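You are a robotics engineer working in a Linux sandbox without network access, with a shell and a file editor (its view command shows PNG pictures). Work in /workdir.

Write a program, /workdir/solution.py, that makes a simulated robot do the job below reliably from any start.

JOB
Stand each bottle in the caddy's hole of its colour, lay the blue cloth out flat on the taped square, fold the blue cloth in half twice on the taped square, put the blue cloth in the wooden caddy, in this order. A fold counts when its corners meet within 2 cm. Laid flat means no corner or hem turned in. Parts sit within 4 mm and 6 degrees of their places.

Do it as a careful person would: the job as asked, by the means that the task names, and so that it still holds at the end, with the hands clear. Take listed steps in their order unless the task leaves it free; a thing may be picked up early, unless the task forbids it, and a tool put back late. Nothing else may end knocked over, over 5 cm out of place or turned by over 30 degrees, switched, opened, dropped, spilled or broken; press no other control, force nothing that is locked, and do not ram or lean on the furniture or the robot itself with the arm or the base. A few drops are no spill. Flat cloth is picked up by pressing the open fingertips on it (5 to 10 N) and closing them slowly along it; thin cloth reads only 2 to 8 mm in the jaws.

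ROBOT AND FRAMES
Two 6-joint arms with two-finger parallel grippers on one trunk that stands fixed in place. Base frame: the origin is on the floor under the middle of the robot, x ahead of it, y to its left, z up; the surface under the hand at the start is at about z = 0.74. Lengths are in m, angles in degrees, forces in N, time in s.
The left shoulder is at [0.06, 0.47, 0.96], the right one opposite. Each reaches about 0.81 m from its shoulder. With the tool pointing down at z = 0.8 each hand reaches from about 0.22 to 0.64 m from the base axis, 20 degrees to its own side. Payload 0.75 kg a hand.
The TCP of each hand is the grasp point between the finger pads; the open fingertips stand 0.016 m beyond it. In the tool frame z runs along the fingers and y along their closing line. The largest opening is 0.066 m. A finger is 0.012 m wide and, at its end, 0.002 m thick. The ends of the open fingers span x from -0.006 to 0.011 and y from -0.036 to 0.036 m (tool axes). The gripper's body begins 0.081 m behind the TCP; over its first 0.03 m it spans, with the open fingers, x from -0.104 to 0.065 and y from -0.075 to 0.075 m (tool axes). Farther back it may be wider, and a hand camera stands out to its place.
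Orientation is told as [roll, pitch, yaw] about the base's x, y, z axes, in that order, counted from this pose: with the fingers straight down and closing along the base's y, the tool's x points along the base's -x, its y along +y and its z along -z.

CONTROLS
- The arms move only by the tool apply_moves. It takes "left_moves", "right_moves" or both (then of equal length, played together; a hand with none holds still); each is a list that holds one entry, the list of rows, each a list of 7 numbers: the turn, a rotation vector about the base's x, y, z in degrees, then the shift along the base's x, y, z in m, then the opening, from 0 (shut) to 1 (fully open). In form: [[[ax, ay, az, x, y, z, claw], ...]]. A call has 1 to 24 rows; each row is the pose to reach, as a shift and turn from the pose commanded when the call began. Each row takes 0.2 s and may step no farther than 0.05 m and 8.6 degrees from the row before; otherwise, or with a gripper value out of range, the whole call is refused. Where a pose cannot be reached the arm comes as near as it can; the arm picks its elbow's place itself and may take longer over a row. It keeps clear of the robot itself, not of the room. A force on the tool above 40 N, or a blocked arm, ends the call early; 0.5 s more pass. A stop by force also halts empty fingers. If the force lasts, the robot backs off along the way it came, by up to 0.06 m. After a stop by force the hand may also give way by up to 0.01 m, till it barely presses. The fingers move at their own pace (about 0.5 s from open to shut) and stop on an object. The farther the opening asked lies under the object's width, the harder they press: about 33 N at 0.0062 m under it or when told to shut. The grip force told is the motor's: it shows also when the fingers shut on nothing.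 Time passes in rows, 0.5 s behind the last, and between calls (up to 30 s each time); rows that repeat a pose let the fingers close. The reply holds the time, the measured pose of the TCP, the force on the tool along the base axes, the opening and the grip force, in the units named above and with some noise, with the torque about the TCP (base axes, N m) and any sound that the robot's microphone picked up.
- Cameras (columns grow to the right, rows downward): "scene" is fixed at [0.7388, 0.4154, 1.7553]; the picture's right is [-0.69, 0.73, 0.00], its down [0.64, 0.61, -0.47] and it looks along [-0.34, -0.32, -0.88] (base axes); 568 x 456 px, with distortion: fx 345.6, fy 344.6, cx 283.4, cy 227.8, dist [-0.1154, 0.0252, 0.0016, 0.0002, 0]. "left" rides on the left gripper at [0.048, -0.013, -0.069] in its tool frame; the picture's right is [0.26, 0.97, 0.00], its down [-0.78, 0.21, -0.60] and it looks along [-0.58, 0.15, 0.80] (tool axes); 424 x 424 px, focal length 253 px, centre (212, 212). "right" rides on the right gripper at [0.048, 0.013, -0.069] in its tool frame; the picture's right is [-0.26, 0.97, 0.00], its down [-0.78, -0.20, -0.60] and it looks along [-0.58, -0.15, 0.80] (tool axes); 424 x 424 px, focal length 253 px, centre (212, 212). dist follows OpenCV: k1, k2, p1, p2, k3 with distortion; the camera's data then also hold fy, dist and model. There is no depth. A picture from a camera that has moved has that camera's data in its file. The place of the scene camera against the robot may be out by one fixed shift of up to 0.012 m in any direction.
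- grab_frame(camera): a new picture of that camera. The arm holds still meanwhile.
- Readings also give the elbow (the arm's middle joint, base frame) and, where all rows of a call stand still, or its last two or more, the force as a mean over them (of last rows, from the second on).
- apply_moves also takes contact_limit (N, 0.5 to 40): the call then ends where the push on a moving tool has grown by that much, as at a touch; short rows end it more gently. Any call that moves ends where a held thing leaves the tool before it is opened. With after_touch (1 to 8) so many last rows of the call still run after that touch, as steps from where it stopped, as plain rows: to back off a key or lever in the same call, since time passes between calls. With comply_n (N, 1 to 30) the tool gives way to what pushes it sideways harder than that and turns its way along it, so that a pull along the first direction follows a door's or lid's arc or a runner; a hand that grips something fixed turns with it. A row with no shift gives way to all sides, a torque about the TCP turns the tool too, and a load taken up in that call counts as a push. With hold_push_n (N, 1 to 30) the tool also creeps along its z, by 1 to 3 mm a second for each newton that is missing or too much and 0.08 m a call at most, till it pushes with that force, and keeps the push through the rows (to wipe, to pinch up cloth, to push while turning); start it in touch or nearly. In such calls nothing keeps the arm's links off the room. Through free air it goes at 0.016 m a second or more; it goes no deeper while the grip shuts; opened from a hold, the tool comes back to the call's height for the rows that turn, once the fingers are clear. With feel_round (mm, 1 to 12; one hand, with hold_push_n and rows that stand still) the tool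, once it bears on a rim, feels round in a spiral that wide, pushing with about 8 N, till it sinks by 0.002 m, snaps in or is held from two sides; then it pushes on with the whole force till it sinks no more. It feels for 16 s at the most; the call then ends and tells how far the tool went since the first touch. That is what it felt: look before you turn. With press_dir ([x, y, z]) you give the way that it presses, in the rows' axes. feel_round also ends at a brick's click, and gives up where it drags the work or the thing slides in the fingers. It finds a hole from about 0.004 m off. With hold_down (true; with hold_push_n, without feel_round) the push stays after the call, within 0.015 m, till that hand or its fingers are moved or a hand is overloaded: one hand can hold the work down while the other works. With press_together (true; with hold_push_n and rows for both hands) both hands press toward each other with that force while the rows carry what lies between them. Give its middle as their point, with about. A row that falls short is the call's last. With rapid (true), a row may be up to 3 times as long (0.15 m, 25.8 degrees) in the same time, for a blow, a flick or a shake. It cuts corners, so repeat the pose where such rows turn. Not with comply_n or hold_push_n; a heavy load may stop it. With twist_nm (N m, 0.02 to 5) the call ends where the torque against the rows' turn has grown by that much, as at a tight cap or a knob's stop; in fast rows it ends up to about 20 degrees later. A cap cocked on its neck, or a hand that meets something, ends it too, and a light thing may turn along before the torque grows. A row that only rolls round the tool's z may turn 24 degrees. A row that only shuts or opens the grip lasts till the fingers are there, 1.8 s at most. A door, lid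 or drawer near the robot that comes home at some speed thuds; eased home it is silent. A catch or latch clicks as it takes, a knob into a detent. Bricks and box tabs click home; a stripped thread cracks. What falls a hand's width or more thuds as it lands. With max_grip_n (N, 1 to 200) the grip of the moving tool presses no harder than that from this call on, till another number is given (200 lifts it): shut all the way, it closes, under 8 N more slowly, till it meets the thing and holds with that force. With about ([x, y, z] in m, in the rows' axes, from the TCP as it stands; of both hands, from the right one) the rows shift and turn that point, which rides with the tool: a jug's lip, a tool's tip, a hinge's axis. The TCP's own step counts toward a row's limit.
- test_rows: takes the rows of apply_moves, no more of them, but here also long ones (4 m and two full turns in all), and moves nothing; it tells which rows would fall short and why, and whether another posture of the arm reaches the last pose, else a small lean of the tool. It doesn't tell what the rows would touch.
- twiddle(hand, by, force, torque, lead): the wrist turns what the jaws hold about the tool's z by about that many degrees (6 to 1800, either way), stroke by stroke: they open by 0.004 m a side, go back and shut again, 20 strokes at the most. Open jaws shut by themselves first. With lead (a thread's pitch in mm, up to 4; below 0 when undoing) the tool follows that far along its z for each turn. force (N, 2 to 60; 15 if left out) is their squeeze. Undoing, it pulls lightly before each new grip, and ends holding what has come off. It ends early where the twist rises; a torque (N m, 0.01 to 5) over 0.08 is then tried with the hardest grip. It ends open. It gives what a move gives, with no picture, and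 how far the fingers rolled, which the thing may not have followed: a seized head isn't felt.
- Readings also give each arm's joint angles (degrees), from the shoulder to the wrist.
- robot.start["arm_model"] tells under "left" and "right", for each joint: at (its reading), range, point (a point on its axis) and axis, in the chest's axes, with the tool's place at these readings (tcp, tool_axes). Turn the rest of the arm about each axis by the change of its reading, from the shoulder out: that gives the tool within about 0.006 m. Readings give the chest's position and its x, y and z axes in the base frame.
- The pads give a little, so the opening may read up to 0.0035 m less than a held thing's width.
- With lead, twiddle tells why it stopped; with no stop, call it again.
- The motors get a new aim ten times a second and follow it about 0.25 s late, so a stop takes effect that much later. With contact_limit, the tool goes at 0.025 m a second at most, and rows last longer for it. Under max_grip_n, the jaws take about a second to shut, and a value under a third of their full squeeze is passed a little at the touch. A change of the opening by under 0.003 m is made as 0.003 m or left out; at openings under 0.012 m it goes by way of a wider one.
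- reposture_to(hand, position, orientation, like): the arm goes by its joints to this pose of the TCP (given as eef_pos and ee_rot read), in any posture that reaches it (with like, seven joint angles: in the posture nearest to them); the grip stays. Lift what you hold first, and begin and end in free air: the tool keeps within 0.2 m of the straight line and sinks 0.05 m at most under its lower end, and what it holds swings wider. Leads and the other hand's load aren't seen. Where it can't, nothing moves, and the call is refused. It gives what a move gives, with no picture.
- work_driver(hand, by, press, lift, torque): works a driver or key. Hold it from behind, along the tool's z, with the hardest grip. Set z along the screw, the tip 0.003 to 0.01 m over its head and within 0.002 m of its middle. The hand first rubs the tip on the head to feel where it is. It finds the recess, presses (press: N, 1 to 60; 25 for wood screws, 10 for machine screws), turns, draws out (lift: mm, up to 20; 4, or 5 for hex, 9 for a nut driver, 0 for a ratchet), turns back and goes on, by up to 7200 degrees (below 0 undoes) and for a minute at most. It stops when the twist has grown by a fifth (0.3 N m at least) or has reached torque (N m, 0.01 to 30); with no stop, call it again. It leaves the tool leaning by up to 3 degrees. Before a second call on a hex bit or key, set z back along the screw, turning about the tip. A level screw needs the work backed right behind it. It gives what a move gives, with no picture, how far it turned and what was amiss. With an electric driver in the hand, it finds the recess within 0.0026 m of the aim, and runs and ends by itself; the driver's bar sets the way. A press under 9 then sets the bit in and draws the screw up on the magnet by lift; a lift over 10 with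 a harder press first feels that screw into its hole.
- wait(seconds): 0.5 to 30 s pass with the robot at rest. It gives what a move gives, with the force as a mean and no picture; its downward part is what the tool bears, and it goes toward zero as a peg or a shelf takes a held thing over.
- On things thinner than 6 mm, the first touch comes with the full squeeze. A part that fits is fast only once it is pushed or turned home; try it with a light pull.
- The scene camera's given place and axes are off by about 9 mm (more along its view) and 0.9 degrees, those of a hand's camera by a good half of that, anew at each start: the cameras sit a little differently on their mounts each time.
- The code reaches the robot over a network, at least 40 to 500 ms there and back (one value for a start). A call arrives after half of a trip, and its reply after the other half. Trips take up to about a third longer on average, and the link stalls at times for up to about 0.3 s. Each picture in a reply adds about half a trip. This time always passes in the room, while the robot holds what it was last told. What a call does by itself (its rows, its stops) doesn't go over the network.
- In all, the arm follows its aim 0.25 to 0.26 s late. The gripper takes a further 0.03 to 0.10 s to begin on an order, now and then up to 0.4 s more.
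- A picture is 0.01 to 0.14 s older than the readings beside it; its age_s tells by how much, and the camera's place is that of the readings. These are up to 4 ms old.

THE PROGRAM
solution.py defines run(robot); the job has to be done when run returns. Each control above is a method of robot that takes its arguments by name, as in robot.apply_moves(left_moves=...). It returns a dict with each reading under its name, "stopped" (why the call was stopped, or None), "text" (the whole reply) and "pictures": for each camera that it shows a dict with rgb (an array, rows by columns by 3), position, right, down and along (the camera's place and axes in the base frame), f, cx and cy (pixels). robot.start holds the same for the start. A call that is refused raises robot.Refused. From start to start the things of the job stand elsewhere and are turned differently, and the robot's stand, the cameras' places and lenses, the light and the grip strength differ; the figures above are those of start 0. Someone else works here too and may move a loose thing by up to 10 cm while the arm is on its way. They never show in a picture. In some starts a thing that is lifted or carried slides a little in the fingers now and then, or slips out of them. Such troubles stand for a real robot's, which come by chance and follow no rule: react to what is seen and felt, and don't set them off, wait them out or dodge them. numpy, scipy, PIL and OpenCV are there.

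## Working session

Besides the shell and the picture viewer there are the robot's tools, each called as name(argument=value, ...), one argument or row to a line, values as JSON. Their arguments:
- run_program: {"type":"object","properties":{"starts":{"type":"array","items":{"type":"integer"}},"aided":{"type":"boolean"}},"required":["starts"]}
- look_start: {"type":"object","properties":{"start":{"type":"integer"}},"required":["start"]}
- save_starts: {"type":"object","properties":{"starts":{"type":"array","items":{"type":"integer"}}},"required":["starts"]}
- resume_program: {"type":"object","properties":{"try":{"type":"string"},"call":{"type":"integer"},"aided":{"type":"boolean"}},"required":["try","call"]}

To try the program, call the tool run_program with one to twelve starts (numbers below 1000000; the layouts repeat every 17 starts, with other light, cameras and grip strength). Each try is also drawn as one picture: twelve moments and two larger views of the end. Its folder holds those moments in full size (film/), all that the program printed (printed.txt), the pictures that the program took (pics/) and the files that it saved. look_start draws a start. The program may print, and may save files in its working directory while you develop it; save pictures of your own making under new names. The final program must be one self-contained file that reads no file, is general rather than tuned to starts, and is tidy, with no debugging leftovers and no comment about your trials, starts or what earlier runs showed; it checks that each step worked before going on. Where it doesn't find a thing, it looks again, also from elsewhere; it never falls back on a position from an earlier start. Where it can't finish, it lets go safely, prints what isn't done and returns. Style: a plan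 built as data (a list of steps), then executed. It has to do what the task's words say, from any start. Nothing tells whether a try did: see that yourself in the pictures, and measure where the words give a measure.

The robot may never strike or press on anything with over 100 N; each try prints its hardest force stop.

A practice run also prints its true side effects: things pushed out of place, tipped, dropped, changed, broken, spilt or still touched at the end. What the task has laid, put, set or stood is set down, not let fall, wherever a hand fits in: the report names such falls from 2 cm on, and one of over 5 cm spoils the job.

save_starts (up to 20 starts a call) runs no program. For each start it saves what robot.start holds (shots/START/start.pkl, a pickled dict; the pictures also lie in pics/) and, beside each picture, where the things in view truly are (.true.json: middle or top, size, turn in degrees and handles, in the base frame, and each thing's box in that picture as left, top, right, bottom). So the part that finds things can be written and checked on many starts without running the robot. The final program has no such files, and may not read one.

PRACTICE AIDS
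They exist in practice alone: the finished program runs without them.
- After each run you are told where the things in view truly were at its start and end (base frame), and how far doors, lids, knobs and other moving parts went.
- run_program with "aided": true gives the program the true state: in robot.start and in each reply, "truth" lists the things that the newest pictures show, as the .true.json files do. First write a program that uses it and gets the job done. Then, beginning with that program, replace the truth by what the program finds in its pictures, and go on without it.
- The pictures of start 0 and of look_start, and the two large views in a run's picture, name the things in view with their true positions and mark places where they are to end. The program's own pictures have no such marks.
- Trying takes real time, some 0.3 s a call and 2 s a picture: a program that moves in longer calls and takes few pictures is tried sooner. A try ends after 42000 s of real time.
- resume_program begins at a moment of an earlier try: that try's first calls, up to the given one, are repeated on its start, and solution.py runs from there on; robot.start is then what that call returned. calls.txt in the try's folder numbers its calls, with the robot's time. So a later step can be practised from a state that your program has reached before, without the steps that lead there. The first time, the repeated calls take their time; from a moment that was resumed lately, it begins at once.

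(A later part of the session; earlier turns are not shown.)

run_program(
  starts=[76,77,78,79,80,81,82,83,84,85,86,87],
  aided=true,
)

```text
start 76: the program ran to its end; ended at 1437 s after 813 calls; force stops 0; side effects: none; picture: runs/035_start76/film.png
truly, at the start (base frame, m): white squeeze bottle middle [0.284, -0.285, 0.794], turned -177.0 degrees; violet squeeze bottle middle [0.286, -0.228, 0.794], turned -152.0 degrees; teal squeeze bottle middle [0.267, -0.426, 0.794], turned 76.0 degrees; black squeeze bottle middle [0.28, -0.522, 0.794], turned -153.0 degrees; blue cloth middle [0.6, 0.345, 0.753], its own corners [[0.631, 0.347, 0.741], [0.679, 0.306, 0.741], [0.56, 0.266, 0.741], [0.505, 0.451, 0.741]], 37% lying open; taped square top [0.432, 0.0, 0.74], turned -90.0 degrees; wooden caddy top [0.475, -0.35, 0.745], turned -90.0 degrees; wooden caddy middle [0.447, -0.35, 0.756], turned -90.0 degrees; yellow t-shirt middle [0.367, 0.338, 0.762], its own corners (two of the hem, then the upper outer ends) [[0.344, 0.389, 0.743], [0.373, 0.334, 0.742], [0.305, 0.306, 0.741], [0.482, 0.382, 0.741]], the middle of its top edge [0.402, 0.293, 0.742], 22% lying open
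truly, at the end (base frame, m): white squeeze bottle middle [0.364, -0.267, 0.799], turned -164.0 degrees; violet squeeze bottle middle [0.364, -0.323, 0.799], turned -155.0 degrees; teal squeeze bottle middle [0.365, -0.378, 0.799], turned 111.0 degrees; black squeeze bottle middle [0.364, -0.434, 0.799], turned -91.0 degrees; blue cloth middle [0.366, -0.013, 0.743], its own corners [[0.262, -0.121, 0.741], [0.361, 0.133, 0.741], [0.363, 0.133, 0.743], [0.26, -0.105, 0.748]], 52% lying open; taped square top [0.432, 0.0, 0.74], turned -90.0 degrees; wooden caddy top [0.475, -0.35, 0.745], turned -90.0 degrees; canvas post middle [0.342, 0.506, 0.766], turned 180.0 degrees; yellow t-shirt middle [0.367, 0.338, 0.762], its own corners (two of the hem, then the upper outer ends) [[0.344, 0.389, 0.743], [0.373, 0.334, 0.742], [0.305, 0.306, 0.741], [0.482, 0.382, 0.741]], the middle of its top edge [0.402, 0.293, 0.742], 22% lying open; canvas post middle [0.392, 0.506, 0.766], turned 180.0 degrees; steel ball middle [0.342, 0.554, 0.76], turned 180.0 degrees; canvas post middle [0.442, 0.506, 0.766], turned 180.0 degrees; wooden caddy middle [0.447, -0.35, 0.756], turned -90.0 degrees; steel ball middle [0.392, 0.554, 0.76], turned 180.0 degrees; steel ball middle [0.442, 0.554, 0.76], turned 180.0 degrees; canvas post middle [0.492, 0.506, 0.766], turned 180.0 degrees
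fold the cloth in half again: the fingers have not caught the cloth
fold the cloth in half again: the fingers have not caught the cloth
fold the cloth in half again: the fingers have not caught the cloth
fold the cloth in half again: the fingers have not caught the cloth
fold the cloth in half again: the fingers have not caught the cloth

start 77: the program ran to its end; ended at 1401 s after 882 calls; force stops 4, the hardest at 58 N; side effects: none; picture: runs/035_start77/film.png
truly, at the start (base frame, m): white squeeze bottle middle [0.273, -0.414, 0.794], turned 14.0 degrees; violet squeeze bottle middle [0.273, -0.294, 0.794], turned -92.0 degrees; teal squeeze bottle middle [0.306, -0.534, 0.794], turned 5.0 degrees; black squeeze bottle middle [0.29, -0.352, 0.794], turned -5.0 degrees; blue cloth middle [0.567, 0.361, 0.757], its own corners [[0.593, 0.371, 0.741], [0.634, 0.263, 0.763], [0.587, 0.404, 0.767], [0.513, 0.47, 0.742]], 31% lying open; taped square top [0.432, 0.0, 0.74], turned -90.0 degrees; wooden caddy top [0.475, -0.35, 0.745], turned -90.0 degrees; wooden caddy middle [0.447, -0.35, 0.756], turned -90.0 degrees; yellow t-shirt middle [0.367, 0.338, 0.762], its own corners (two of the hem, then the upper outer ends) [[0.344, 0.389, 0.743], [0.373, 0.334, 0.742], [0.305, 0.306, 0.741], [0.482, 0.382, 0.741]], the middle of its top edge [0.402, 0.293, 0.742], 22% lying open
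truly, at the end (base frame, m): white squeeze bottle middle [0.48, -0.41, 0.799], turned 65.0 degrees; violet squeeze bottle middle [0.516, -0.453, 0.799], turned 68.0 degrees; teal squeeze bottle middle [0.551, -0.497, 0.799], turned 103.0 degrees; black squeeze bottle middle [0.587, -0.54, 0.799], turned 49.0 degrees; blue cloth middle [0.611, -0.388, 0.75], its own corners [[0.611, -0.306, 0.746], [0.632, -0.319, 0.761], [0.598, -0.298, 0.754], [0.599, -0.298, 0.752]], 28% lying open; taped square top [0.432, 0.0, 0.74], turned -90.0 degrees; wooden caddy top [0.619, -0.404, 0.745], turned -50.0 degrees; canvas post middle [0.342, 0.506, 0.766], turned 180.0 degrees; yellow t-shirt middle [0.367, 0.338, 0.762], its own corners (two of the hem, then the upper outer ends) [[0.344, 0.389, 0.743], [0.373, 0.334, 0.742], [0.305, 0.306, 0.741], [0.482, 0.382, 0.741]], the middle of its top edge [0.402, 0.293, 0.742], 22% lying open; canvas post middle [0.392, 0.506, 0.766], turned 180.0 degrees; steel ball middle [0.342, 0.554, 0.76], turned 180.0 degrees; canvas post middle [0.442, 0.506, 0.766], turned 180.0 degrees; steel ball middle [0.392, 0.554, 0.76], turned 180.0 degrees; steel ball middle [0.442, 0.554, 0.76], turned 180.0 degrees; canvas post middle [0.492, 0.506, 0.766], turned 180.0 degrees; parts board middle [0.442, 0.53, 0.746], turned -90.0 degrees
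stand each bottle in its hole: the white bottle may have been moved
lay the cloth flat on the square: stopped in row 20 (right hand): the force on the tool passed its limit at 46 N (the readings are from after the stop); the commanded pose is now the measured one
fold the cloth in half again: the fingers have not caught the cloth
fold the cloth in half again: the fingers have not caught the cloth
fold the cloth in half again: the fingers have not caught the cloth
fold the cloth in half again: the fingers have not caught the cloth
lay the cloth flat on the square: a pose is out of reach
lay the cloth flat on the square: a pose is out of reach
lay the cloth flat on the square: a pose is out of reach
lay the cloth flat on the square: a pose is out of reach
lay the cloth flat on the square: a pose is out of reach
put the cloth in the caddy: stopped in row 17 (right hand): the force on the tool passed its limit at 40 N (the readings are from after the stop); the commanded pose is now the measured one

start 78: the program ran to its end; ended at 1468 s after 879 calls; force stops 0; side effects: none; picture: runs/035_start78/film.png
truly, at the start (base frame, m): white squeeze bottle middle [0.264, -0.428, 0.794], turned 82.0 degrees; violet squeeze bottle middle [0.285, -0.254, 0.794], turned 159.0 degrees; teal squeeze bottle middle [0.341, -0.55, 0.794], turned 38.0 degrees; black squeeze bottle middle [0.295, -0.314, 0.794], turned 176.0 degrees; blue cloth middle [0.613, 0.335, 0.762], its own corners [[0.635, 0.347, 0.741], [0.659, 0.232, 0.741], [0.653, 0.345, 0.798], [0.528, 0.386, 0.741]], 30% lying open; taped square top [0.432, 0.0, 0.74], turned -90.0 degrees; wooden caddy top [0.475, -0.35, 0.745], turned -90.0 degrees; wooden caddy middle [0.447, -0.35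, 0.756], turned -90.0 degrees; yellow t-shirt middle [0.367, 0.338, 0.762], its own corners (two of the hem, then the upper outer ends) [[0.344, 0.389, 0.743], [0.373, 0.334, 0.742], [0.305, 0.306, 0.741], [0.482, 0.382, 0.741]], the middle of its top edge [0.402, 0.293, 0.742], 22% lying open
truly, at the end (base frame, m): white squeeze bottle middle [0.365, -0.267, 0.799], turned 114.0 degrees; violet squeeze bottle middle [0.365, -0.323, 0.799], turned -28.0 degrees; teal squeeze bottle middle [0.364, -0.378, 0.799], turned 97.0 degrees; black squeeze bottle middle [0.365, -0.435, 0.799], turned -141.0 degrees; blue cloth middle [0.48, -0.347, 0.749], its own corners [[0.537, -0.284, 0.749], [0.526, -0.303, 0.769], [0.537, -0.282, 0.762], [0.534, -0.283, 0.757]], 27% lying open; taped square top [0.432, 0.0, 0.74], turned -90.0 degrees; wooden caddy top [0.475, -0.35, 0.745], turned -90.0 degrees; canvas post middle [0.342, 0.506, 0.766], turned 180.0 degrees; yellow t-shirt middle [0.367, 0.338, 0.762], its own corners (two of the hem, then the upper outer ends) [[0.344, 0.389, 0.743], [0.373, 0.334, 0.742], [0.305, 0.306, 0.741], [0.482, 0.382, 0.741]], the middle of its top edge [0.402, 0.293, 0.742], 22% lying open; canvas post middle [0.392, 0.506, 0.766], turned 180.0 degrees; steel ball middle [0.342, 0.554, 0.76], turned 180.0 degrees; canvas post middle [0.442, 0.506, 0.766], turned 180.0 degrees; wooden caddy middle [0.447, -0.35, 0.756], turned -90.0 degrees; steel ball middle [0.392, 0.554, 0.76], turned -180.0 degrees; steel ball middle [0.442, 0.554, 0.76], turned -180.0 degrees; canvas post middle [0.492, 0.506, 0.766], turned 180.0 degrees
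stand each bottle in its hole: the white bottle may have been moved
stand each bottle in its hole: the bottle has slid down in the fingers
fold the cloth in half again: the fingers have not caught the cloth
lay the cloth flat on the square: the trailing cloth shows no tip to take
lay the cloth flat on the square: the trailing cloth shows no tip to take
lay the cloth flat on the square: the trailing cloth shows no tip to take

start 79: the program ran to its end; ended at 1320 s after 727 calls; force stops 0; side effects: none; picture: runs/035_start79/film.png
truly, at the start (base frame, m): white squeeze bottle middle [0.369, -0.534, 0.794], turned -125.0 degrees; violet squeeze bottle middle [0.317, -0.239, 0.794], turned 8.0 degrees; teal squeeze bottle middle [0.319, -0.426, 0.794], turned -178.0 degrees; black squeeze bottle middle [0.318, -0.329, 0.794], turned -60.0 degrees; blue cloth middle [0.66, 0.342, 0.756], its own corners [[0.687, 0.364, 0.741], [0.733, 0.297, 0.755], [0.724, 0.338, 0.794], [0.547, 0.42, 0.741]], 32% lying open; taped square top [0.482, 0.0, 0.74], turned -90.0 degrees; wooden caddy top [0.525, -0.35, 0.745], turned -90.0 degrees; yellow t-shirt middle [0.417, 0.338, 0.762], its own corners (two of the hem, then the upper outer ends) [[0.394, 0.389, 0.743], [0.423, 0.334, 0.742], [0.355, 0.305, 0.741], [0.532, 0.382, 0.741]], the middle of its top edge [0.452, 0.293, 0.742], 22% lying open; wooden caddy middle [0.497, -0.35, 0.756], turned -90.0 degrees
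truly, at the end (base frame, m): white squeeze bottle middle [0.414, -0.267, 0.799], turned -63.0 degrees; violet squeeze bottle middle [0.414, -0.322, 0.799], turned 18.0 degrees; teal squeeze bottle middle [0.416, -0.379, 0.799], turned -134.0 degrees; black squeeze bottle middle [0.415, -0.435, 0.799], turned -43.0 degrees; blue cloth middle [0.449, 0.021, 0.742], its own corners [[0.563, 0.165, 0.741], [0.309, 0.112, 0.75], [0.332, -0.129, 0.742], [0.589, -0.071, 0.752]], 99% lying open; taped square top [0.482, 0.0, 0.74], turned -90.0 degrees; wooden caddy top [0.525, -0.35, 0.745], turned -90.0 degrees; canvas post middle [0.392, 0.506, 0.766], turned 180.0 degrees; yellow t-shirt middle [0.417, 0.338, 0.762], its own corners (two of the hem, then the upper outer ends) [[0.394, 0.389, 0.743], [0.423, 0.334, 0.742], [0.355, 0.305, 0.741], [0.532, 0.382, 0.741]], the middle of its top edge [0.452, 0.293, 0.742], 22% lying open; canvas post middle [0.442, 0.506, 0.766], turned 180.0 degrees; steel ball middle [0.392, 0.554, 0.76], turned 180.0 degrees; canvas post middle [0.492, 0.506, 0.766], turned 180.0 degrees; wooden caddy middle [0.497, -0.35, 0.756], turned -90.0 degrees; steel ball middle [0.442, 0.554, 0.76], turned 180.0 degrees; steel ball middle [0.492, 0.554, 0.76], turned 180.0 degrees; canvas post middle [0.542, 0.506, 0.766], turned 180.0 degrees
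lay the cloth flat on the square: the fingers have not caught the cloth

start 80: the program ran to its end; ended at 1412 s after 877 calls; force stops 0; side effects: none; picture: runs/035_start80/film.png
truly, at the start (base frame, m): white squeeze bottle middle [0.323, -0.564, 0.794], turned -179.0 degrees; violet squeeze bottle middle [0.273, -0.246, 0.794], turned -94.0 degrees; teal squeeze bottle middle [0.274, -0.399, 0.794], turned -169.0 degrees; black squeeze bottle middle [0.286, -0.313, 0.794], turned 179.0 degrees; blue cloth middle [0.593, 0.301, 0.752], its own corners [[0.635, 0.321, 0.741], [0.625, 0.212, 0.741], [0.561, 0.204, 0.746], [0.503, 0.41, 0.741]], 47% lying open; taped square top [0.432, 0.0, 0.74], turned -90.0 degrees; wooden caddy top [0.475, -0.35, 0.745], turned -90.0 degrees; wooden caddy middle [0.447, -0.35, 0.756], turned -90.0 degrees; yellow t-shirt middle [0.367, 0.338, 0.762], its own corners (two of the hem, then the upper outer ends) [[0.344, 0.389, 0.743], [0.373, 0.334, 0.742], [0.305, 0.306, 0.741], [0.482, 0.382, 0.741]], the middle of its top edge [0.402, 0.293, 0.742], 22% lying open
truly, at the end (base frame, m): white squeeze bottle middle [0.365, -0.267, 0.799], turned -107.0 degrees; violet squeeze bottle middle [0.364, -0.323, 0.799], turned -64.0 degrees; teal squeeze bottle middle [0.365, -0.379, 0.799], turned -141.0 degrees; black squeeze bottle middle [0.366, -0.435, 0.799], turned -178.0 degrees; blue cloth middle [0.378, 0.001, 0.745], its own corners [[0.312, 0.056, 0.741], [0.309, 0.049, 0.752], [0.31, 0.059, 0.752], [0.332, 0.045, 0.742]], 26% lying open; taped square top [0.432, 0.0, 0.74], turned -90.0 degrees; wooden caddy top [0.475, -0.35, 0.745], turned -90.0 degrees; canvas post middle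 [0.342, 0.506, 0.766], turned 180.0 degrees; yellow t-shirt middle [0.367, 0.338, 0.762], its own corners (two of the hem, then the upper outer ends) [[0.344, 0.389, 0.743], [0.373, 0.334, 0.742], [0.305, 0.306, 0.741], [0.482, 0.382, 0.741]], the middle of its top edge [0.402, 0.293, 0.742], 22% lying open; canvas post middle [0.392, 0.506, 0.766], turned 180.0 degrees; steel ball middle [0.342, 0.554, 0.76], turned 180.0 degrees; canvas post middle [0.442, 0.506, 0.766], turned 180.0 degrees; wooden caddy middle [0.447, -0.35, 0.756], turned -90.0 degrees; steel ball middle [0.392, 0.554, 0.76], turned 180.0 degrees; steel ball middle [0.442, 0.554, 0.76], turned 180.0 degrees; canvas post middle [0.492, 0.506, 0.766], turned 180.0 degrees

start 81: the program ran to its end; ended at 1330 s after 714 calls; force stops 0; side effects: none; picture: runs/035_start81/film.png
truly, at the start (base frame, m): white squeeze bottle middle [0.359, -0.512, 0.794], turned 157.0 degrees; violet squeeze bottle middle [0.267, -0.386, 0.794], turned 134.0 degrees; teal squeeze bottle middle [0.286, -0.487, 0.794], turned -68.0 degrees; black squeeze bottle middle [0.267, -0.251, 0.794], turned 152.0 degrees; blue cloth middle [0.598, 0.334, 0.755], its own corners [[0.63, 0.341, 0.741], [0.674, 0.286, 0.743], [0.562, 0.406, 0.765], [0.497, 0.418, 0.741]], 32% lying open; taped square top [0.432, 0.0, 0.74], turned -90.0 degrees; wooden caddy top [0.475, -0.35, 0.745], turned -90.0 degrees; wooden caddy middle [0.447, -0.35, 0.756], turned -90.0 degrees; yellow t-shirt middle [0.367, 0.338, 0.762], its own corners (two of the hem, then the upper outer ends) [[0.344, 0.389, 0.743], [0.373, 0.334, 0.742], [0.305, 0.306, 0.741], [0.482, 0.382, 0.741]], the middle of its top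 edge [0.402, 0.293, 0.742], 22% lying open
truly, at the end (base frame, m): white squeeze bottle middle [0.364, -0.267, 0.799], turned -141.0 degrees; violet squeeze bottle middle [0.364, -0.322, 0.799], turned 157.0 degrees; teal squeeze bottle middle [0.365, -0.379, 0.799], turned -15.0 degrees; black squeeze bottle middle [0.365, -0.434, 0.799], turned 152.0 degrees; blue cloth middle [0.533, 0.0, 0.743], its own corners [[0.525, -0.137, 0.748], [0.527, -0.141, 0.745], [0.429, 0.079, 0.746], [0.44, 0.076, 0.754]], 47% lying open; taped square top [0.432, 0.0, 0.74], turned -90.0 degrees; wooden caddy top [0.475, -0.35, 0.745], turned -90.0 degrees; canvas post middle [0.342, 0.506, 0.766], turned 180.0 degrees; yellow t-shirt middle [0.367, 0.338, 0.762], its own corners (two of the hem, then the upper outer ends) [[0.344, 0.389, 0.743], [0.373, 0.334, 0.742], [0.305, 0.306, 0.741], [0.482, 0.382, 0.741]], the middle of its top edge [0.402, 0.293, 0.742], 22% lying open; canvas post middle [0.392, 0.506, 0.766], turned 180.0 degrees; steel ball middle [0.342, 0.554, 0.76], turned 180.0 degrees; canvas post middle [0.442, 0.506, 0.766], turned 180.0 degrees; wooden caddy middle [0.447, -0.35, 0.756], turned -90.0 degrees; steel ball middle [0.392, 0.554, 0.76], turned 180.0 degrees; steel ball middle [0.442, 0.554, 0.76], turned 180.0 degrees; canvas post middle [0.492, 0.506, 0.766], turned 180.0 degrees
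stand each bottle in its hole: the white bottle may have been moved
fold the cloth in half again: the fingers have not caught the cloth
fold the cloth in half again: the fingers have not caught the cloth
fold the cloth in half again: the fingers have not caught the cloth
fold the cloth in half again: the fingers have not caught the cloth

start 82: the program ran to its end; ended at 1575 s after 944 calls; force stops 0; side effects: none; picture: runs/035_start82/film.png
truly, at the start (base frame, m): white squeeze bottle middle [0.285, -0.322, 0.794], turned 165.0 degrees; violet squeeze bottle middle [0.287, -0.261, 0.794], turned -25.0 degrees; teal squeeze bottle middle [0.26, -0.401, 0.794], turned -76.0 degrees; black squeeze bottle middle [0.409, -0.543, 0.794], turned -70.0 degrees; blue cloth middle [0.635, 0.329, 0.752], its own corners [[0.654, 0.33, 0.741], [0.69, 0.265, 0.741], [0.663, 0.387, 0.743], [0.557, 0.447, 0.741]], 32% lying open; taped square top [0.432, 0.0, 0.74], turned -90.0 degrees; wooden caddy top [0.475, -0.35, 0.745], turned -90.0 degrees; wooden caddy middle [0.447, -0.35, 0.756], turned -90.0 degrees; yellow t-shirt middle [0.367, 0.338, 0.762], its own corners (two of the hem, then the upper outer ends) [[0.344, 0.389, 0.743], [0.373, 0.334, 0.742], [0.305, 0.306, 0.741], [0.482, 0.382, 0.741]], the middle of its top edge [0.402, 0.293, 0.742], 22% lying open
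truly, at the end (base frame, m): white squeeze bottle middle [0.365, -0.267, 0.799], turned 134.0 degrees; violet squeeze bottle middle [0.365, -0.321, 0.799], turned -22.0 degrees; teal squeeze bottle middle [0.364, -0.379, 0.799], turned -48.0 degrees; black squeeze bottle middle [0.364, -0.434, 0.799], turned -11.0 degrees; blue cloth middle [0.397, -0.018, 0.749], its own corners [[0.33, -0.002, 0.741], [0.347, 0.038, 0.741], [0.318, 0.052, 0.741], [0.318, 0.031, 0.741]], 30% lying open; taped square top [0.432, 0.0, 0.74], turned -90.0 degrees; wooden caddy top [0.475, -0.35, 0.745], turned -90.0 degrees; canvas post middle [0.342, 0.506, 0.766], turned 180.0 degrees; yellow t-shirt middle [0.367, 0.338, 0.762], its own corners (two of the hem, then the upper outer ends) [[0.344, 0.389, 0.743], [0.373, 0.334, 0.742], [0.305, 0.306, 0.741], [0.482, 0.382, 0.741]], the middle of its top edge [0.402, 0.293, 0.742], 22% lying open; canvas post middle [0.392, 0.506, 0.766], turned 180.0 degrees; steel ball middle [0.342, 0.554, 0.76], turned 180.0 degrees; canvas post middle [0.442, 0.506, 0.766], turned 180.0 degrees; wooden caddy middle [0.447, -0.35, 0.756], turned -90.0 degrees; steel ball middle [0.392, 0.554, 0.76], turned 180.0 degrees; steel ball middle [0.442, 0.554, 0.76], turned 180.0 degrees; canvas post middle [0.492, 0.506, 0.766], turned 180.0 degrees
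lay the cloth flat on the square: the fingers have not caught the cloth
lay the cloth flat on the square: the cloth's edge is not where it was
lay the cloth flat on the square: the cloth's edge is not where it was
lay the cloth flat on the square: the cloth's edge is not where it was
lay the cloth flat on the square: the cloth is not in the fingers
lay the cloth flat on the square: a pose is out of reach
lay the cloth flat on the square: a pose is out of reach
lay the cloth flat on the square: a pose is out of reach
lay the cloth flat on the square: the fingers have not caught the cloth
fold the cloth in half again: the fingers have not caught the cloth
fold the cloth in half again: the fingers have not caught the cloth
fold the cloth in half again: the fingers have not caught the cloth

start 83: the program ran to its end; ended at 1578 s after 902 calls; force stops 0; side effects: none; picture: runs/035_start83/film.png
truly, at the start (base frame, m): white squeeze bottle middle [0.272, -0.4, 0.794], turned -113.0 degrees; violet squeeze bottle middle [0.293, -0.238, 0.794], turned -23.0 degrees; teal squeeze bottle middle [0.356, -0.541, 0.794], turned 86.0 degrees; black squeeze bottle middle [0.291, -0.304, 0.794], turned 178.0 degrees; blue cloth middle [0.6, 0.326, 0.761], its own corners [[0.62, 0.335, 0.741], [0.66, 0.24, 0.766], [0.644, 0.329, 0.785], [0.509, 0.393, 0.741]], 25% lying open; taped square top [0.432, 0.0, 0.74], turned -90.0 degrees; wooden caddy top [0.475, -0.35, 0.745], turned -90.0 degrees; wooden caddy middle [0.447, -0.35, 0.756], turned -90.0 degrees; yellow t-shirt middle [0.367, 0.338, 0.762], its own corners (two of the hem, then the upper outer ends) [[0.344, 0.389, 0.743], [0.373, 0.334, 0.742], [0.305, 0.306, 0.741], [0.482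, 0.382, 0.741]], the middle of its top edge [0.402, 0.293, 0.742], 22% lying open
truly, at the end (base frame, m): white squeeze bottle middle [0.366, -0.267, 0.799], turned -58.0 degrees; violet squeeze bottle middle [0.365, -0.323, 0.799], turned 18.0 degrees; teal squeeze bottle middle [0.366, -0.379, 0.799], turned 147.0 degrees; black squeeze bottle middle [0.365, -0.434, 0.799], turned -172.0 degrees; blue cloth middle [0.482, -0.354, 0.75], its own corners [[0.533, -0.28, 0.751], [0.528, -0.28, 0.751], [0.546, -0.296, 0.746], [0.543, -0.305, 0.754]], 27% lying open; taped square top [0.432, 0.0, 0.74], turned -90.0 degrees; wooden caddy top [0.475, -0.35, 0.745], turned -90.0 degrees; canvas post middle [0.342, 0.506, 0.766], turned 180.0 degrees; yellow t-shirt middle [0.367, 0.338, 0.762], its own corners (two of the hem, then the upper outer ends) [[0.344, 0.389, 0.743], [0.373, 0.334, 0.742], [0.305, 0.306, 0.741], [0.482, 0.382, 0.741]], the middle of its top edge [0.402, 0.293, 0.742], 22% lying open; canvas post middle [0.392, 0.506, 0.766], turned 180.0 degrees; steel ball middle [0.342, 0.554, 0.76], turned 180.0 degrees; canvas post middle [0.442, 0.506, 0.766], turned 180.0 degrees; wooden caddy middle [0.447, -0.35, 0.756], turned -90.0 degrees; steel ball middle [0.392, 0.554, 0.76], turned 180.0 degrees; steel ball middle [0.442, 0.554, 0.76], turned 180.0 degrees; canvas post middle [0.492, 0.506, 0.766], turned 180.0 degrees
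stand each bottle in its hole: the white bottle may have been moved
lay the cloth flat on the square: the trailing cloth shows no tip to take
lay the cloth flat on the square: the trailing cloth shows no tip to take

start 84: the program ran to its end; ended at 1293 s after 709 calls; force stops 0; side effects: none; picture: runs/035_start84/film.png
truly, at the start (base frame, m): white squeeze bottle middle [0.263, -0.338, 0.794], turned 164.0 degrees; violet squeeze bottle middle [0.272, -0.231, 0.794], turned 156.0 degrees; teal squeeze bottle middle [0.461, -0.555, 0.794], turned -145.0 degrees; black squeeze bottle middle [0.326, -0.573, 0.794], turned -173.0 degrees; blue cloth middle [0.585, 0.318, 0.761], its own corners [[0.619, 0.326, 0.741], [0.665, 0.276, 0.747], [0.589, 0.283, 0.793], [0.481, 0.377, 0.741]], 28% lying open; taped square top [0.432, 0.0, 0.74], turned -90.0 degrees; wooden caddy top [0.475, -0.35, 0.745], turned -90.0 degrees; wooden caddy middle [0.447, -0.35, 0.756], turned -90.0 degrees; yellow t-shirt middle [0.367, 0.338, 0.762], its own corners (two of the hem, then the upper outer ends) [[0.344, 0.389, 0.743], [0.373, 0.334, 0.742], [0.305, 0.306, 0.741], [0.482, 0.382, 0.742]], the middle of its top edge [0.402, 0.293, 0.742], 22% lying open
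truly, at the end (base frame, m): white squeeze bottle middle [0.365, -0.266, 0.799], turned -170.0 degrees; violet squeeze bottle middle [0.366, -0.322, 0.799], turned 153.0 degrees; teal squeeze bottle middle [0.365, -0.377, 0.799], turned -86.0 degrees; black squeeze bottle middle [0.364, -0.433, 0.799], turned -105.0 degrees; blue cloth middle [0.367, -0.021, 0.744], its own corners [[0.405, 0.122, 0.751], [0.251, -0.1, 0.743], [0.25, -0.109, 0.742], [0.4, 0.116, 0.741]], 49% lying open; taped square top [0.432, 0.0, 0.74], turned -90.0 degrees; wooden caddy top [0.476, -0.35, 0.745], turned -90.0 degrees; canvas post middle [0.342, 0.506, 0.766], turned 180.0 degrees; yellow t-shirt middle [0.367, 0.338, 0.762], its own corners (two of the hem, then the upper outer ends) [[0.344, 0.389, 0.743], [0.373, 0.334, 0.742], [0.305, 0.306, 0.741], [0.482, 0.382, 0.741]], the middle of its top edge [0.402, 0.293, 0.742], 22% lying open; canvas post middle [0.392, 0.506, 0.766], turned 180.0 degrees; canvas post middle [0.442, 0.506, 0.766], turned 180.0 degrees; wooden caddy middle [0.447, -0.35, 0.756], turned -90.0 degrees; steel ball middle [0.392, 0.554, 0.76], turned -180.0 degrees; steel ball middle [0.442, 0.554, 0.76], turned -180.0 degrees; canvas post middle [0.492, 0.506, 0.766], turned 180.0 degrees; parts board middle [0.442, 0.53, 0.746], turned -90.0 degrees
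stand each bottle in its hole: the white bottle may have been moved
lay the cloth flat on the square: the fingers have not caught the cloth
fold the cloth in half again: the fingers have not caught the cloth
fold the cloth in half again: a pose is out of reach
lay the cloth flat on the square: the trailing cloth shows no tip to take
fold the cloth in half again: the fingers have not caught the cloth
fold the cloth in half again: the fingers have not caught the cloth
fold the cloth in half again: the fingers have not caught the cloth
fold the cloth in half again: the fingers have not caught the cloth

start 85: the program ran to its end; ended at 1444 s after 872 calls; force stops 0; side effects: none; picture: runs/035_start85/film.png
truly, at the start (base frame, m): white squeeze bottle middle [0.373, -0.534, 0.794], turned 179.0 degrees; violet squeeze bottle middle [0.285, -0.23, 0.794], turned 158.0 degrees; teal squeeze bottle middle [0.278, -0.46, 0.794], turned 123.0 degrees; black squeeze bottle middle [0.276, -0.34, 0.794], turned 120.0 degrees; blue cloth middle [0.598, 0.306, 0.754], its own corners [[0.627, 0.316, 0.741], [0.674, 0.26, 0.743], [0.549, 0.376, 0.774], [0.543, 0.421, 0.741]], 31% lying open; taped square top [0.432, 0.0, 0.74], turned -90.0 degrees; wooden caddy top [0.475, -0.35, 0.745], turned -90.0 degrees; wooden caddy middle [0.447, -0.35, 0.756], turned -90.0 degrees; yellow t-shirt middle [0.367, 0.338, 0.762], its own corners (two of the hem, then the upper outer ends) [[0.344, 0.389, 0.743], [0.373, 0.334, 0.742], [0.305, 0.306, 0.741], [0.482, 0.382, 0.741]], the middle of its top edge [0.402, 0.293, 0.742], 22% lying open; folded yellow t-shirt middle [0.755, -0.113, 0.771], turned -89.0 degrees; folded yellow t-shirt middle [0.753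, -0.11, 0.75], turned -91.0 degrees
truly, at the end (base frame, m): white squeeze bottle middle [0.364, -0.265, 0.799], turned -116.0 degrees; violet squeeze bottle middle [0.364, -0.322, 0.799], turned 157.0 degrees; teal squeeze bottle middle [0.364, -0.378, 0.799], turned 167.0 degrees; black squeeze bottle middle [0.364, -0.433, 0.799], turned 135.0 degrees; blue cloth middle [0.372, -0.016, 0.744], its own corners [[0.274, -0.107, 0.748], [0.275, -0.108, 0.741], [0.38, 0.118, 0.744], [0.365, 0.11, 0.741]], 47% lying open; taped square top [0.432, 0.0, 0.74], turned -90.0 degrees; wooden caddy top [0.475, -0.35, 0.745], turned -90.0 degrees; canvas post middle [0.342, 0.506, 0.766], turned 180.0 degrees; yellow t-shirt middle [0.367, 0.338, 0.762], its own corners (two of the hem, then the upper outer ends) [[0.344, 0.389, 0.743], [0.373, 0.334, 0.742], [0.305, 0.306, 0.741], [0.482, 0.382, 0.741]], the middle of its top edge [0.402, 0.293, 0.742], 22% lying open; canvas post middle [0.392, 0.506, 0.766], turned 180.0 degrees; steel ball middle [0.342, 0.554, 0.76], turned 180.0 degrees; canvas post middle [0.442, 0.506, 0.766], turned 180.0 degrees; wooden caddy middle [0.447, -0.35, 0.756], turned -90.0 degrees; steel ball middle [0.392, 0.554, 0.76], turned 180.0 degrees; steel ball middle [0.442, 0.554, 0.76], turned 180.0 degrees; canvas post middle [0.492, 0.506, 0.766], turned 180.0 degrees
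lay the cloth flat on the square: the fingers have not caught the cloth
fold the cloth in half again: the fingers have not caught the cloth
fold the cloth in half again: the fingers have not caught the cloth
fold the cloth in half again: the fingers have not caught the cloth
fold the cloth in half again: the fingers have not caught the cloth
fold the cloth in half again: the fingers have not caught the cloth
fold the cloth in half again: the fingers have not caught the cloth

start 86: the program ran to its end; ended at 1327 s after 805 calls; force stops 0; side effects: none; picture: runs/035_start86/film.png
truly, at the start (base frame, m): white squeeze bottle middle [0.284, -0.398, 0.794], turned 175.0 degrees; violet squeeze bottle middle [0.278, -0.226, 0.794], turned -119.0 degrees; teal squeeze bottle middle [0.374, -0.543, 0.794], turned -143.0 degrees; black squeeze bottle middle [0.291, -0.319, 0.794], turned 98.0 degrees; blue cloth middle [0.594, 0.364, 0.754], its own corners [[0.625, 0.37, 0.741], [0.676, 0.319, 0.746], [0.557, 0.425, 0.743], [0.476, 0.422, 0.747]], 30% lying open; taped square top [0.432, 0.0, 0.74], turned -90.0 degrees; wooden caddy top [0.475, -0.35, 0.745], turned -90.0 degrees; wooden caddy middle [0.447, -0.35, 0.756], turned -90.0 degrees; yellow t-shirt middle [0.367, 0.338, 0.762], its own corners (two of the hem, then the upper outer ends) [[0.344, 0.389, 0.743], [0.373, 0.334, 0.742], [0.305, 0.306, 0.741], [0.482, 0.382, 0.741]], the middle of its top edge [0.402, 0.293, 0.742], 22% lying open
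truly, at the end (base frame, m): white squeeze bottle middle [0.364, -0.267, 0.799], turned -150.0 degrees; violet squeeze bottle middle [0.364, -0.322, 0.799], turned -122.0 degrees; teal squeeze bottle middle [0.365, -0.378, 0.799], turned -83.0 degrees; black squeeze bottle middle [0.364, -0.433, 0.799], turned 133.0 degrees; blue cloth middle [0.37, -0.012, 0.743], its own corners [[0.251, -0.093, 0.741], [0.256, -0.086, 0.743], [0.387, 0.126, 0.748], [0.382, 0.121, 0.749]], 50% lying open; taped square top [0.432, 0.0, 0.74], turned -90.0 degrees; wooden caddy top [0.475, -0.35, 0.745], turned -90.0 degrees; canvas post middle [0.342, 0.506, 0.766], turned 180.0 degrees; yellow t-shirt middle [0.367, 0.338, 0.762], its own corners (two of the hem, then the upper outer ends) [[0.344, 0.389, 0.743], [0.373, 0.334, 0.742], [0.305, 0.306, 0.741], [0.482, 0.382, 0.742]], the middle of its top edge [0.402, 0.293, 0.742], 22% lying open; canvas post middle [0.392, 0.506, 0.766], turned 180.0 degrees; steel ball middle [0.342, 0.554, 0.76], turned 180.0 degrees; canvas post middle [0.442, 0.506, 0.766], turned 180.0 degrees; wooden caddy middle [0.447, -0.35, 0.756], turned -90.0 degrees; steel ball middle [0.392, 0.554, 0.76], turned -180.0 degrees; steel ball middle [0.442, 0.554, 0.76], turned -180.0 degrees; canvas post middle [0.492, 0.506, 0.766], turned 180.0 degrees
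stand each bottle in its hole: the white bottle may have been moved
fold the cloth in half again: the fingers have not caught the cloth
fold the cloth in half again: the fingers have not caught the cloth
fold the cloth in half again: the fingers have not caught the cloth
fold the cloth in half again: the fingers have not caught the cloth
fold the cloth in half again: the fingers have not caught the cloth
fold the cloth in half again: the fingers have not caught the cloth

start 87: the program ran to its end; ended at 1386 s after 790 calls; force stops 0; side effects: none; picture: runs/035_start87/film.png
truly, at the start (base frame, m): white squeeze bottle middle [0.273, -0.344, 0.794], turned -15.0 degrees; violet squeeze bottle middle [0.272, -0.252, 0.794], turned -152.0 degrees; teal squeeze bottle middle [0.26, -0.41, 0.794], turned 95.0 degrees; black squeeze bottle middle [0.329, -0.507, 0.794], turned 132.0 degrees; blue cloth middle [0.6, 0.335, 0.754], its own corners [[0.644, 0.372, 0.741], [0.694, 0.321, 0.748], [0.484, 0.256, 0.741], [0.487, 0.41, 0.743]], 42% lying open; taped square top [0.432, 0.0, 0.74], turned -90.0 degrees; wooden caddy top [0.475, -0.35, 0.745], turned -90.0 degrees; wooden caddy middle [0.447, -0.35, 0.756], turned -90.0 degrees; yellow t-shirt middle [0.367, 0.338, 0.762], its own corners (two of the hem, then the upper outer ends) [[0.344, 0.389, 0.743], [0.373, 0.334, 0.742], [0.305, 0.306, 0.741], [0.482, 0.382, 0.741]], the middle of its top edge [0.402, 0.293, 0.742], 22% lying open
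truly, at the end (base frame, m): white squeeze bottle middle [0.365, -0.267, 0.799], turned 49.0 degrees; violet squeeze bottle middle [0.364, -0.323, 0.799], turned -151.0 degrees; teal squeeze bottle middle [0.364, -0.378, 0.799], turned 130.0 degrees; black squeeze bottle middle [0.366, -0.434, 0.799], turned -173.0 degrees; blue cloth middle [0.478, -0.339, 0.75], its own corners [[0.527, -0.266, 0.752], [0.52, -0.265, 0.753], [0.545, -0.287, 0.747], [0.529, -0.269, 0.746]], 29% lying open; taped square top [0.432, 0.0, 0.74], turned -90.0 degrees; wooden caddy top [0.475, -0.35, 0.745], turned -90.0 degrees; canvas post middle [0.342, 0.506, 0.766], turned 180.0 degrees; yellow t-shirt middle [0.367, 0.338, 0.762], its own corners (two of the hem, then the upper outer ends) [[0.344, 0.389, 0.743], [0.373, 0.334, 0.742], [0.305, 0.306, 0.741], [0.482, 0.382, 0.741]], the middle of its top edge [0.402, 0.293, 0.742], 22% lying open; canvas post middle [0.392, 0.506, 0.766], turned 180.0 degrees; steel ball middle [0.342, 0.554, 0.76], turned 180.0 degrees; canvas post middle [0.442, 0.506, 0.766], turned 180.0 degrees; wooden caddy middle [0.447, -0.35, 0.756], turned -90.0 degrees; steel ball middle [0.392, 0.554, 0.76], turned 180.0 degrees; steel ball middle [0.442, 0.554, 0.76], turned 180.0 degrees; canvas post middle [0.492, 0.506, 0.766], turned 180.0 degrees
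stand each bottle in its hole: the bottle is not in the hand
lay the cloth flat on the square: the trailing cloth shows no tip to take
lay the cloth flat on the square: the cloth is not in the fingers
lay the cloth flat on the square: the fingers have not caught the cloth
```

```bash
cd /workdir/runs; grep -h -E "CORNER|IRON|COUNTER|FLIP|MISHAP treat|MISHAP flip" 035_start7[6-9]/out.txt | sed -E 's/^\[([0-9]+) t=[0-9.]+\]/\1/' | tr -d "'{}:," | awk '{printf "%s | ", $0} /CORNER k 3/{print ""}' | cut -c1-1500 | head -40
```

```text
211 CORNER k 0 i 0 gap 6 back 0 z 8 | 211 COUNTER right lean 0 w 0.034 share 0.55 back False | 221 COUNTERED k 0 i 0 gap 10 back 4 z 1 | 221 CORNER k 1 i 3 gap 10 back 1 z 2 | 228 CORNER k 2 i 2 gap 7 back 4 z 1 | 228 CORNER k 3 i 1 gap 12 back 2 z 1 | 
382 CORNER k 0 i 3 gap 9 back 3 z 1 | 382 CORNER k 1 i 2 gap 6 back 1 z 7 | 382 CORNER k 2 i 1 gap 14 back 6 z 1 | 389 CORNER k 3 i 0 gap 9 back 0 z 1 | 
389 FLIP True | 417 CORNER k 0 i 2 gap 5 back -1 z 1 | 417 CORNER k 1 i 3 gap 17 back 23 z 20 | 421 IRON right lean 30 turn 22 hold 2 | 430 IRONED k 1 i 3 gap 13 back 13 z 20 | 430 COUNTER right lean 8 w 0.034 share 0.55 back True | 443 COUNTERED k 1 i 3 gap 8 back 5 z 6 | 443 CORNER k 2 i 0 gap 8 back 5 z 8 | 443 COUNTER left lean 24 w 0.034 share 0.3 back False | 456 COUNTERED k 2 i 0 gap 11 back 8 z 5 | 456 CORNER k 3 i 1 gap 23 back 13 z 23 | 
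459 IRON left lean -24 turn 0 hold 2 | 468 IRONED k 3 i 1 gap 19 back 15 z 23 | 468 COUNTER left lean 0 w 0.024 share 0.55 back True | 482 COUNTERED k 3 i 1 gap 8 back 4 z 10 | 633 CORNER k 0 i 3 gap 12 back 8 z 10 | 636 IRON right lean -24 turn 0 hold 20 | 647 IRONED k 0 i 3 gap 9 back 7 z 10 | 647 COUNTER right lean 0 w 0.024 share 0.55 back True | 659 COUNTERED k 0 i 3 gap 9 back 5 z 8 | 659 CORNER k 1 i 0 gap 6 back 0 z 2 | 659 CORNER k 2 i 1 gap 11 back 13 z 19 | 662 IRON left lean 30 turn -22 hold 2 | 671 IRONED k 2 i 1 gap 8 back 8 z 15 | 671 COUNTER left lean 16 w 0.024 share 0.3 back True | 682 COUNTERED k 2 i 1 gap 9 back 7 z 15 | 682 CORNER k 3 i 2 gap 5 back 1 z 1 | 
176 CORNER k 0 i 3 gap 7 back 2 z 2 | 176 CORNER k 1 i 0 gap 3 back 1 z 5 | 176 CORNER k 2 i 1 gap 5 back 1 z 6 | 176 CORNER k 3 i 2 gap 4 back -1 z 1 | 
387 CORNER k 0 i 3 gap 6 back 2 z 1 | 387 CORNER k 1 i 2 gap 25 back -4 z 15 | 390 IRON right lean 30 turn 45 hold 2 | 401 IRONED k 1 i 2 gap 28 back -4 z 16 | 401 COUNTER right lean 16 w 0.034 share 0.55 back True | 413 COUNTERED k 1 i 2 gap 30 back -4 z 17 | 413 CORNER k 2 i 1 gap 10 back 2 z 5 | 419 CORNER k 3 i 0 gap 6 back 3 z 2 | 
639 CORNER k 0 i 1 gap 9 back 7 z 12 | 642 IRON right lean -24 turn 0 hold 2 | 651 IRONED k 0 i 1 gap 8 back 7 z 12 | 651 COUNTER right lean 0 w 0.034 share 0.3 back True | 664 COUNTERED k 0 i 1 gap 6 back 2 z 1 | 664 CORNER k 1 i 2 gap 9 back -1 z 1 | 664 CORNER k 2 i 3 gap 15 back 21 z 20 | 667 IRON left lean 30 turn -22 hold 2 | 676 IRONED k 2 i 3 gap 10 back 10 z 18 | 676 COUNTER left lean 8 w 0.024 share 0.3 back True | 689 COUNTERED k 2 i 3 gap 9 back 9 z 14 | 689 CORNER k 3 i 0 gap 12 back -2 z 4 | 
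724 CORNER k 0 i 1 gap 10 back 1 z 1 | 730 CORNER k 1 i 2 gap 9 back 4 z 1 | 730 CORNER k 2 i 3 gap 15 back 7 z 13 | 733 IRON left lean 30 turn -22 hold 20 | 743 IRONED k 2 i 3 gap 13 back 6 z 13 | 743 COUNTER left lean 16 w 0.034 share 0.3 back False | 756 COUNTERED k 2 i 3 gap 12 back 5 z 8 | 756 CORNER k 3 i 0 gap 7 back 0 z 3 | 
221 CORNER k 0 i 3 gap 11 back 5 z 1 | 227 CORNER k 1 i 2 gap 9 back 5 z 2 | 227 CORNER k 2 i 1 gap 17 back 14 z 9 | 231 IRON left lean 30 turn -22 hold 20 | 240 IRONED k 2 i 1 gap 12 back 11 z 7 | 240 CORNER k 3 i 0 gap 3 back 1 z 3 | 
657 CORNER k 0 i 2 gap 8 back 1 z 13 | 660 IRON right lean -24 turn 0 hold 2 | 669 IRONED k 0 i 2 gap 6 back 0 z 10 | 669 COUNTER right lean 0 w 0.024 share 0.55 back False | 679 COUNTERED k 0 i 2 gap 11 back 6 z 8 | 679 CORNER k 1 i 1 gap 19 back 8 z 1 | 686 CORNER k 2 i 0 gap 7 back 8 z 13 | 689 IRON left lean 30 turn -22 hold 2 | 701 IRONED k 2 i 0 gap 6 back 5 z 12 | 701 COUNTER left lean 16 w 0.034 share 0.3 back False | 714 COUNTERED k 2 i 0 gap 11 back 12 z 10 | 714 CORNER k 3 i 3 gap 15 back 4 z 1 | 
720 FLIP True | 742 CORNER k 0 i 1 gap 21 back 18 z 20 | 745 IRON right lean -24 turn 0 hold 2 | 755 IRONED k 0 i 1 gap 18 back 15 z 20 | 755 COUNTER right lean 0 w 0.024 share 0.3 back True | 766 COUNTERED k 0 i 1 gap 13 back 10 z 18 | 766 CORNER k 1 i 2 gap 8 back -2 z 1 | 766 CORNER k 2 i 3 gap 19 back 23 z 18 | 769 IRON left lean 30 turn -22 hold 2 | 780 IRONED k 2 i 3 gap 19 back 24 z 18 | 780 COUNTER left lean 8 w 0.034 share 0.55 back False | 793 COUNTERED k 2 i 3 gap 22 back 28 z 16 | 793 CORNER k 3 i 0 gap 8 back 5 z 1 | 
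496 CORNER k 0 i 3 gap 11 back 7 z 1 | 502 CORNER k 1 i 2 gap 8 back 2 z 4 | 502 CORNER k 2 i 1 gap 49 back 41 z 12 | 506 IRON left lean 30 turn -45 hold 2 | 517 IRONED k 2 i 1 gap 47 back 43 z 12 | 517 COUNTER left lean 16 w 0.034 share 0.55 back False | 528 COUNTERED k 2 i 1 gap 48 back 36 z 12 | 528 CORNER k 3 i 0 gap 9 back 2 z 1 | 
697 CORNER k 0 i 2 gap 2 back -1 z 2 | 697 CORNER k 1 i 3 gap 20 back 14 z 12 | 700 MISHAP treat no iron pose | 704 CORNER k 2 i 0 gap 9 back 1 z 1 | 704 CORNER k 3 i 1 gap 18 back 15 z 10 | 
707 IRON left lean -24 turn 0 hold 2 | 716 IRONED k 3 i 1 gap 16 back 15 z 10 | 716 COUNTER left lean 0 w 0.024 share 0.3 back True | 726 COUNTERED k 3 i 1 gap 16 back 17 z 10 | 
```

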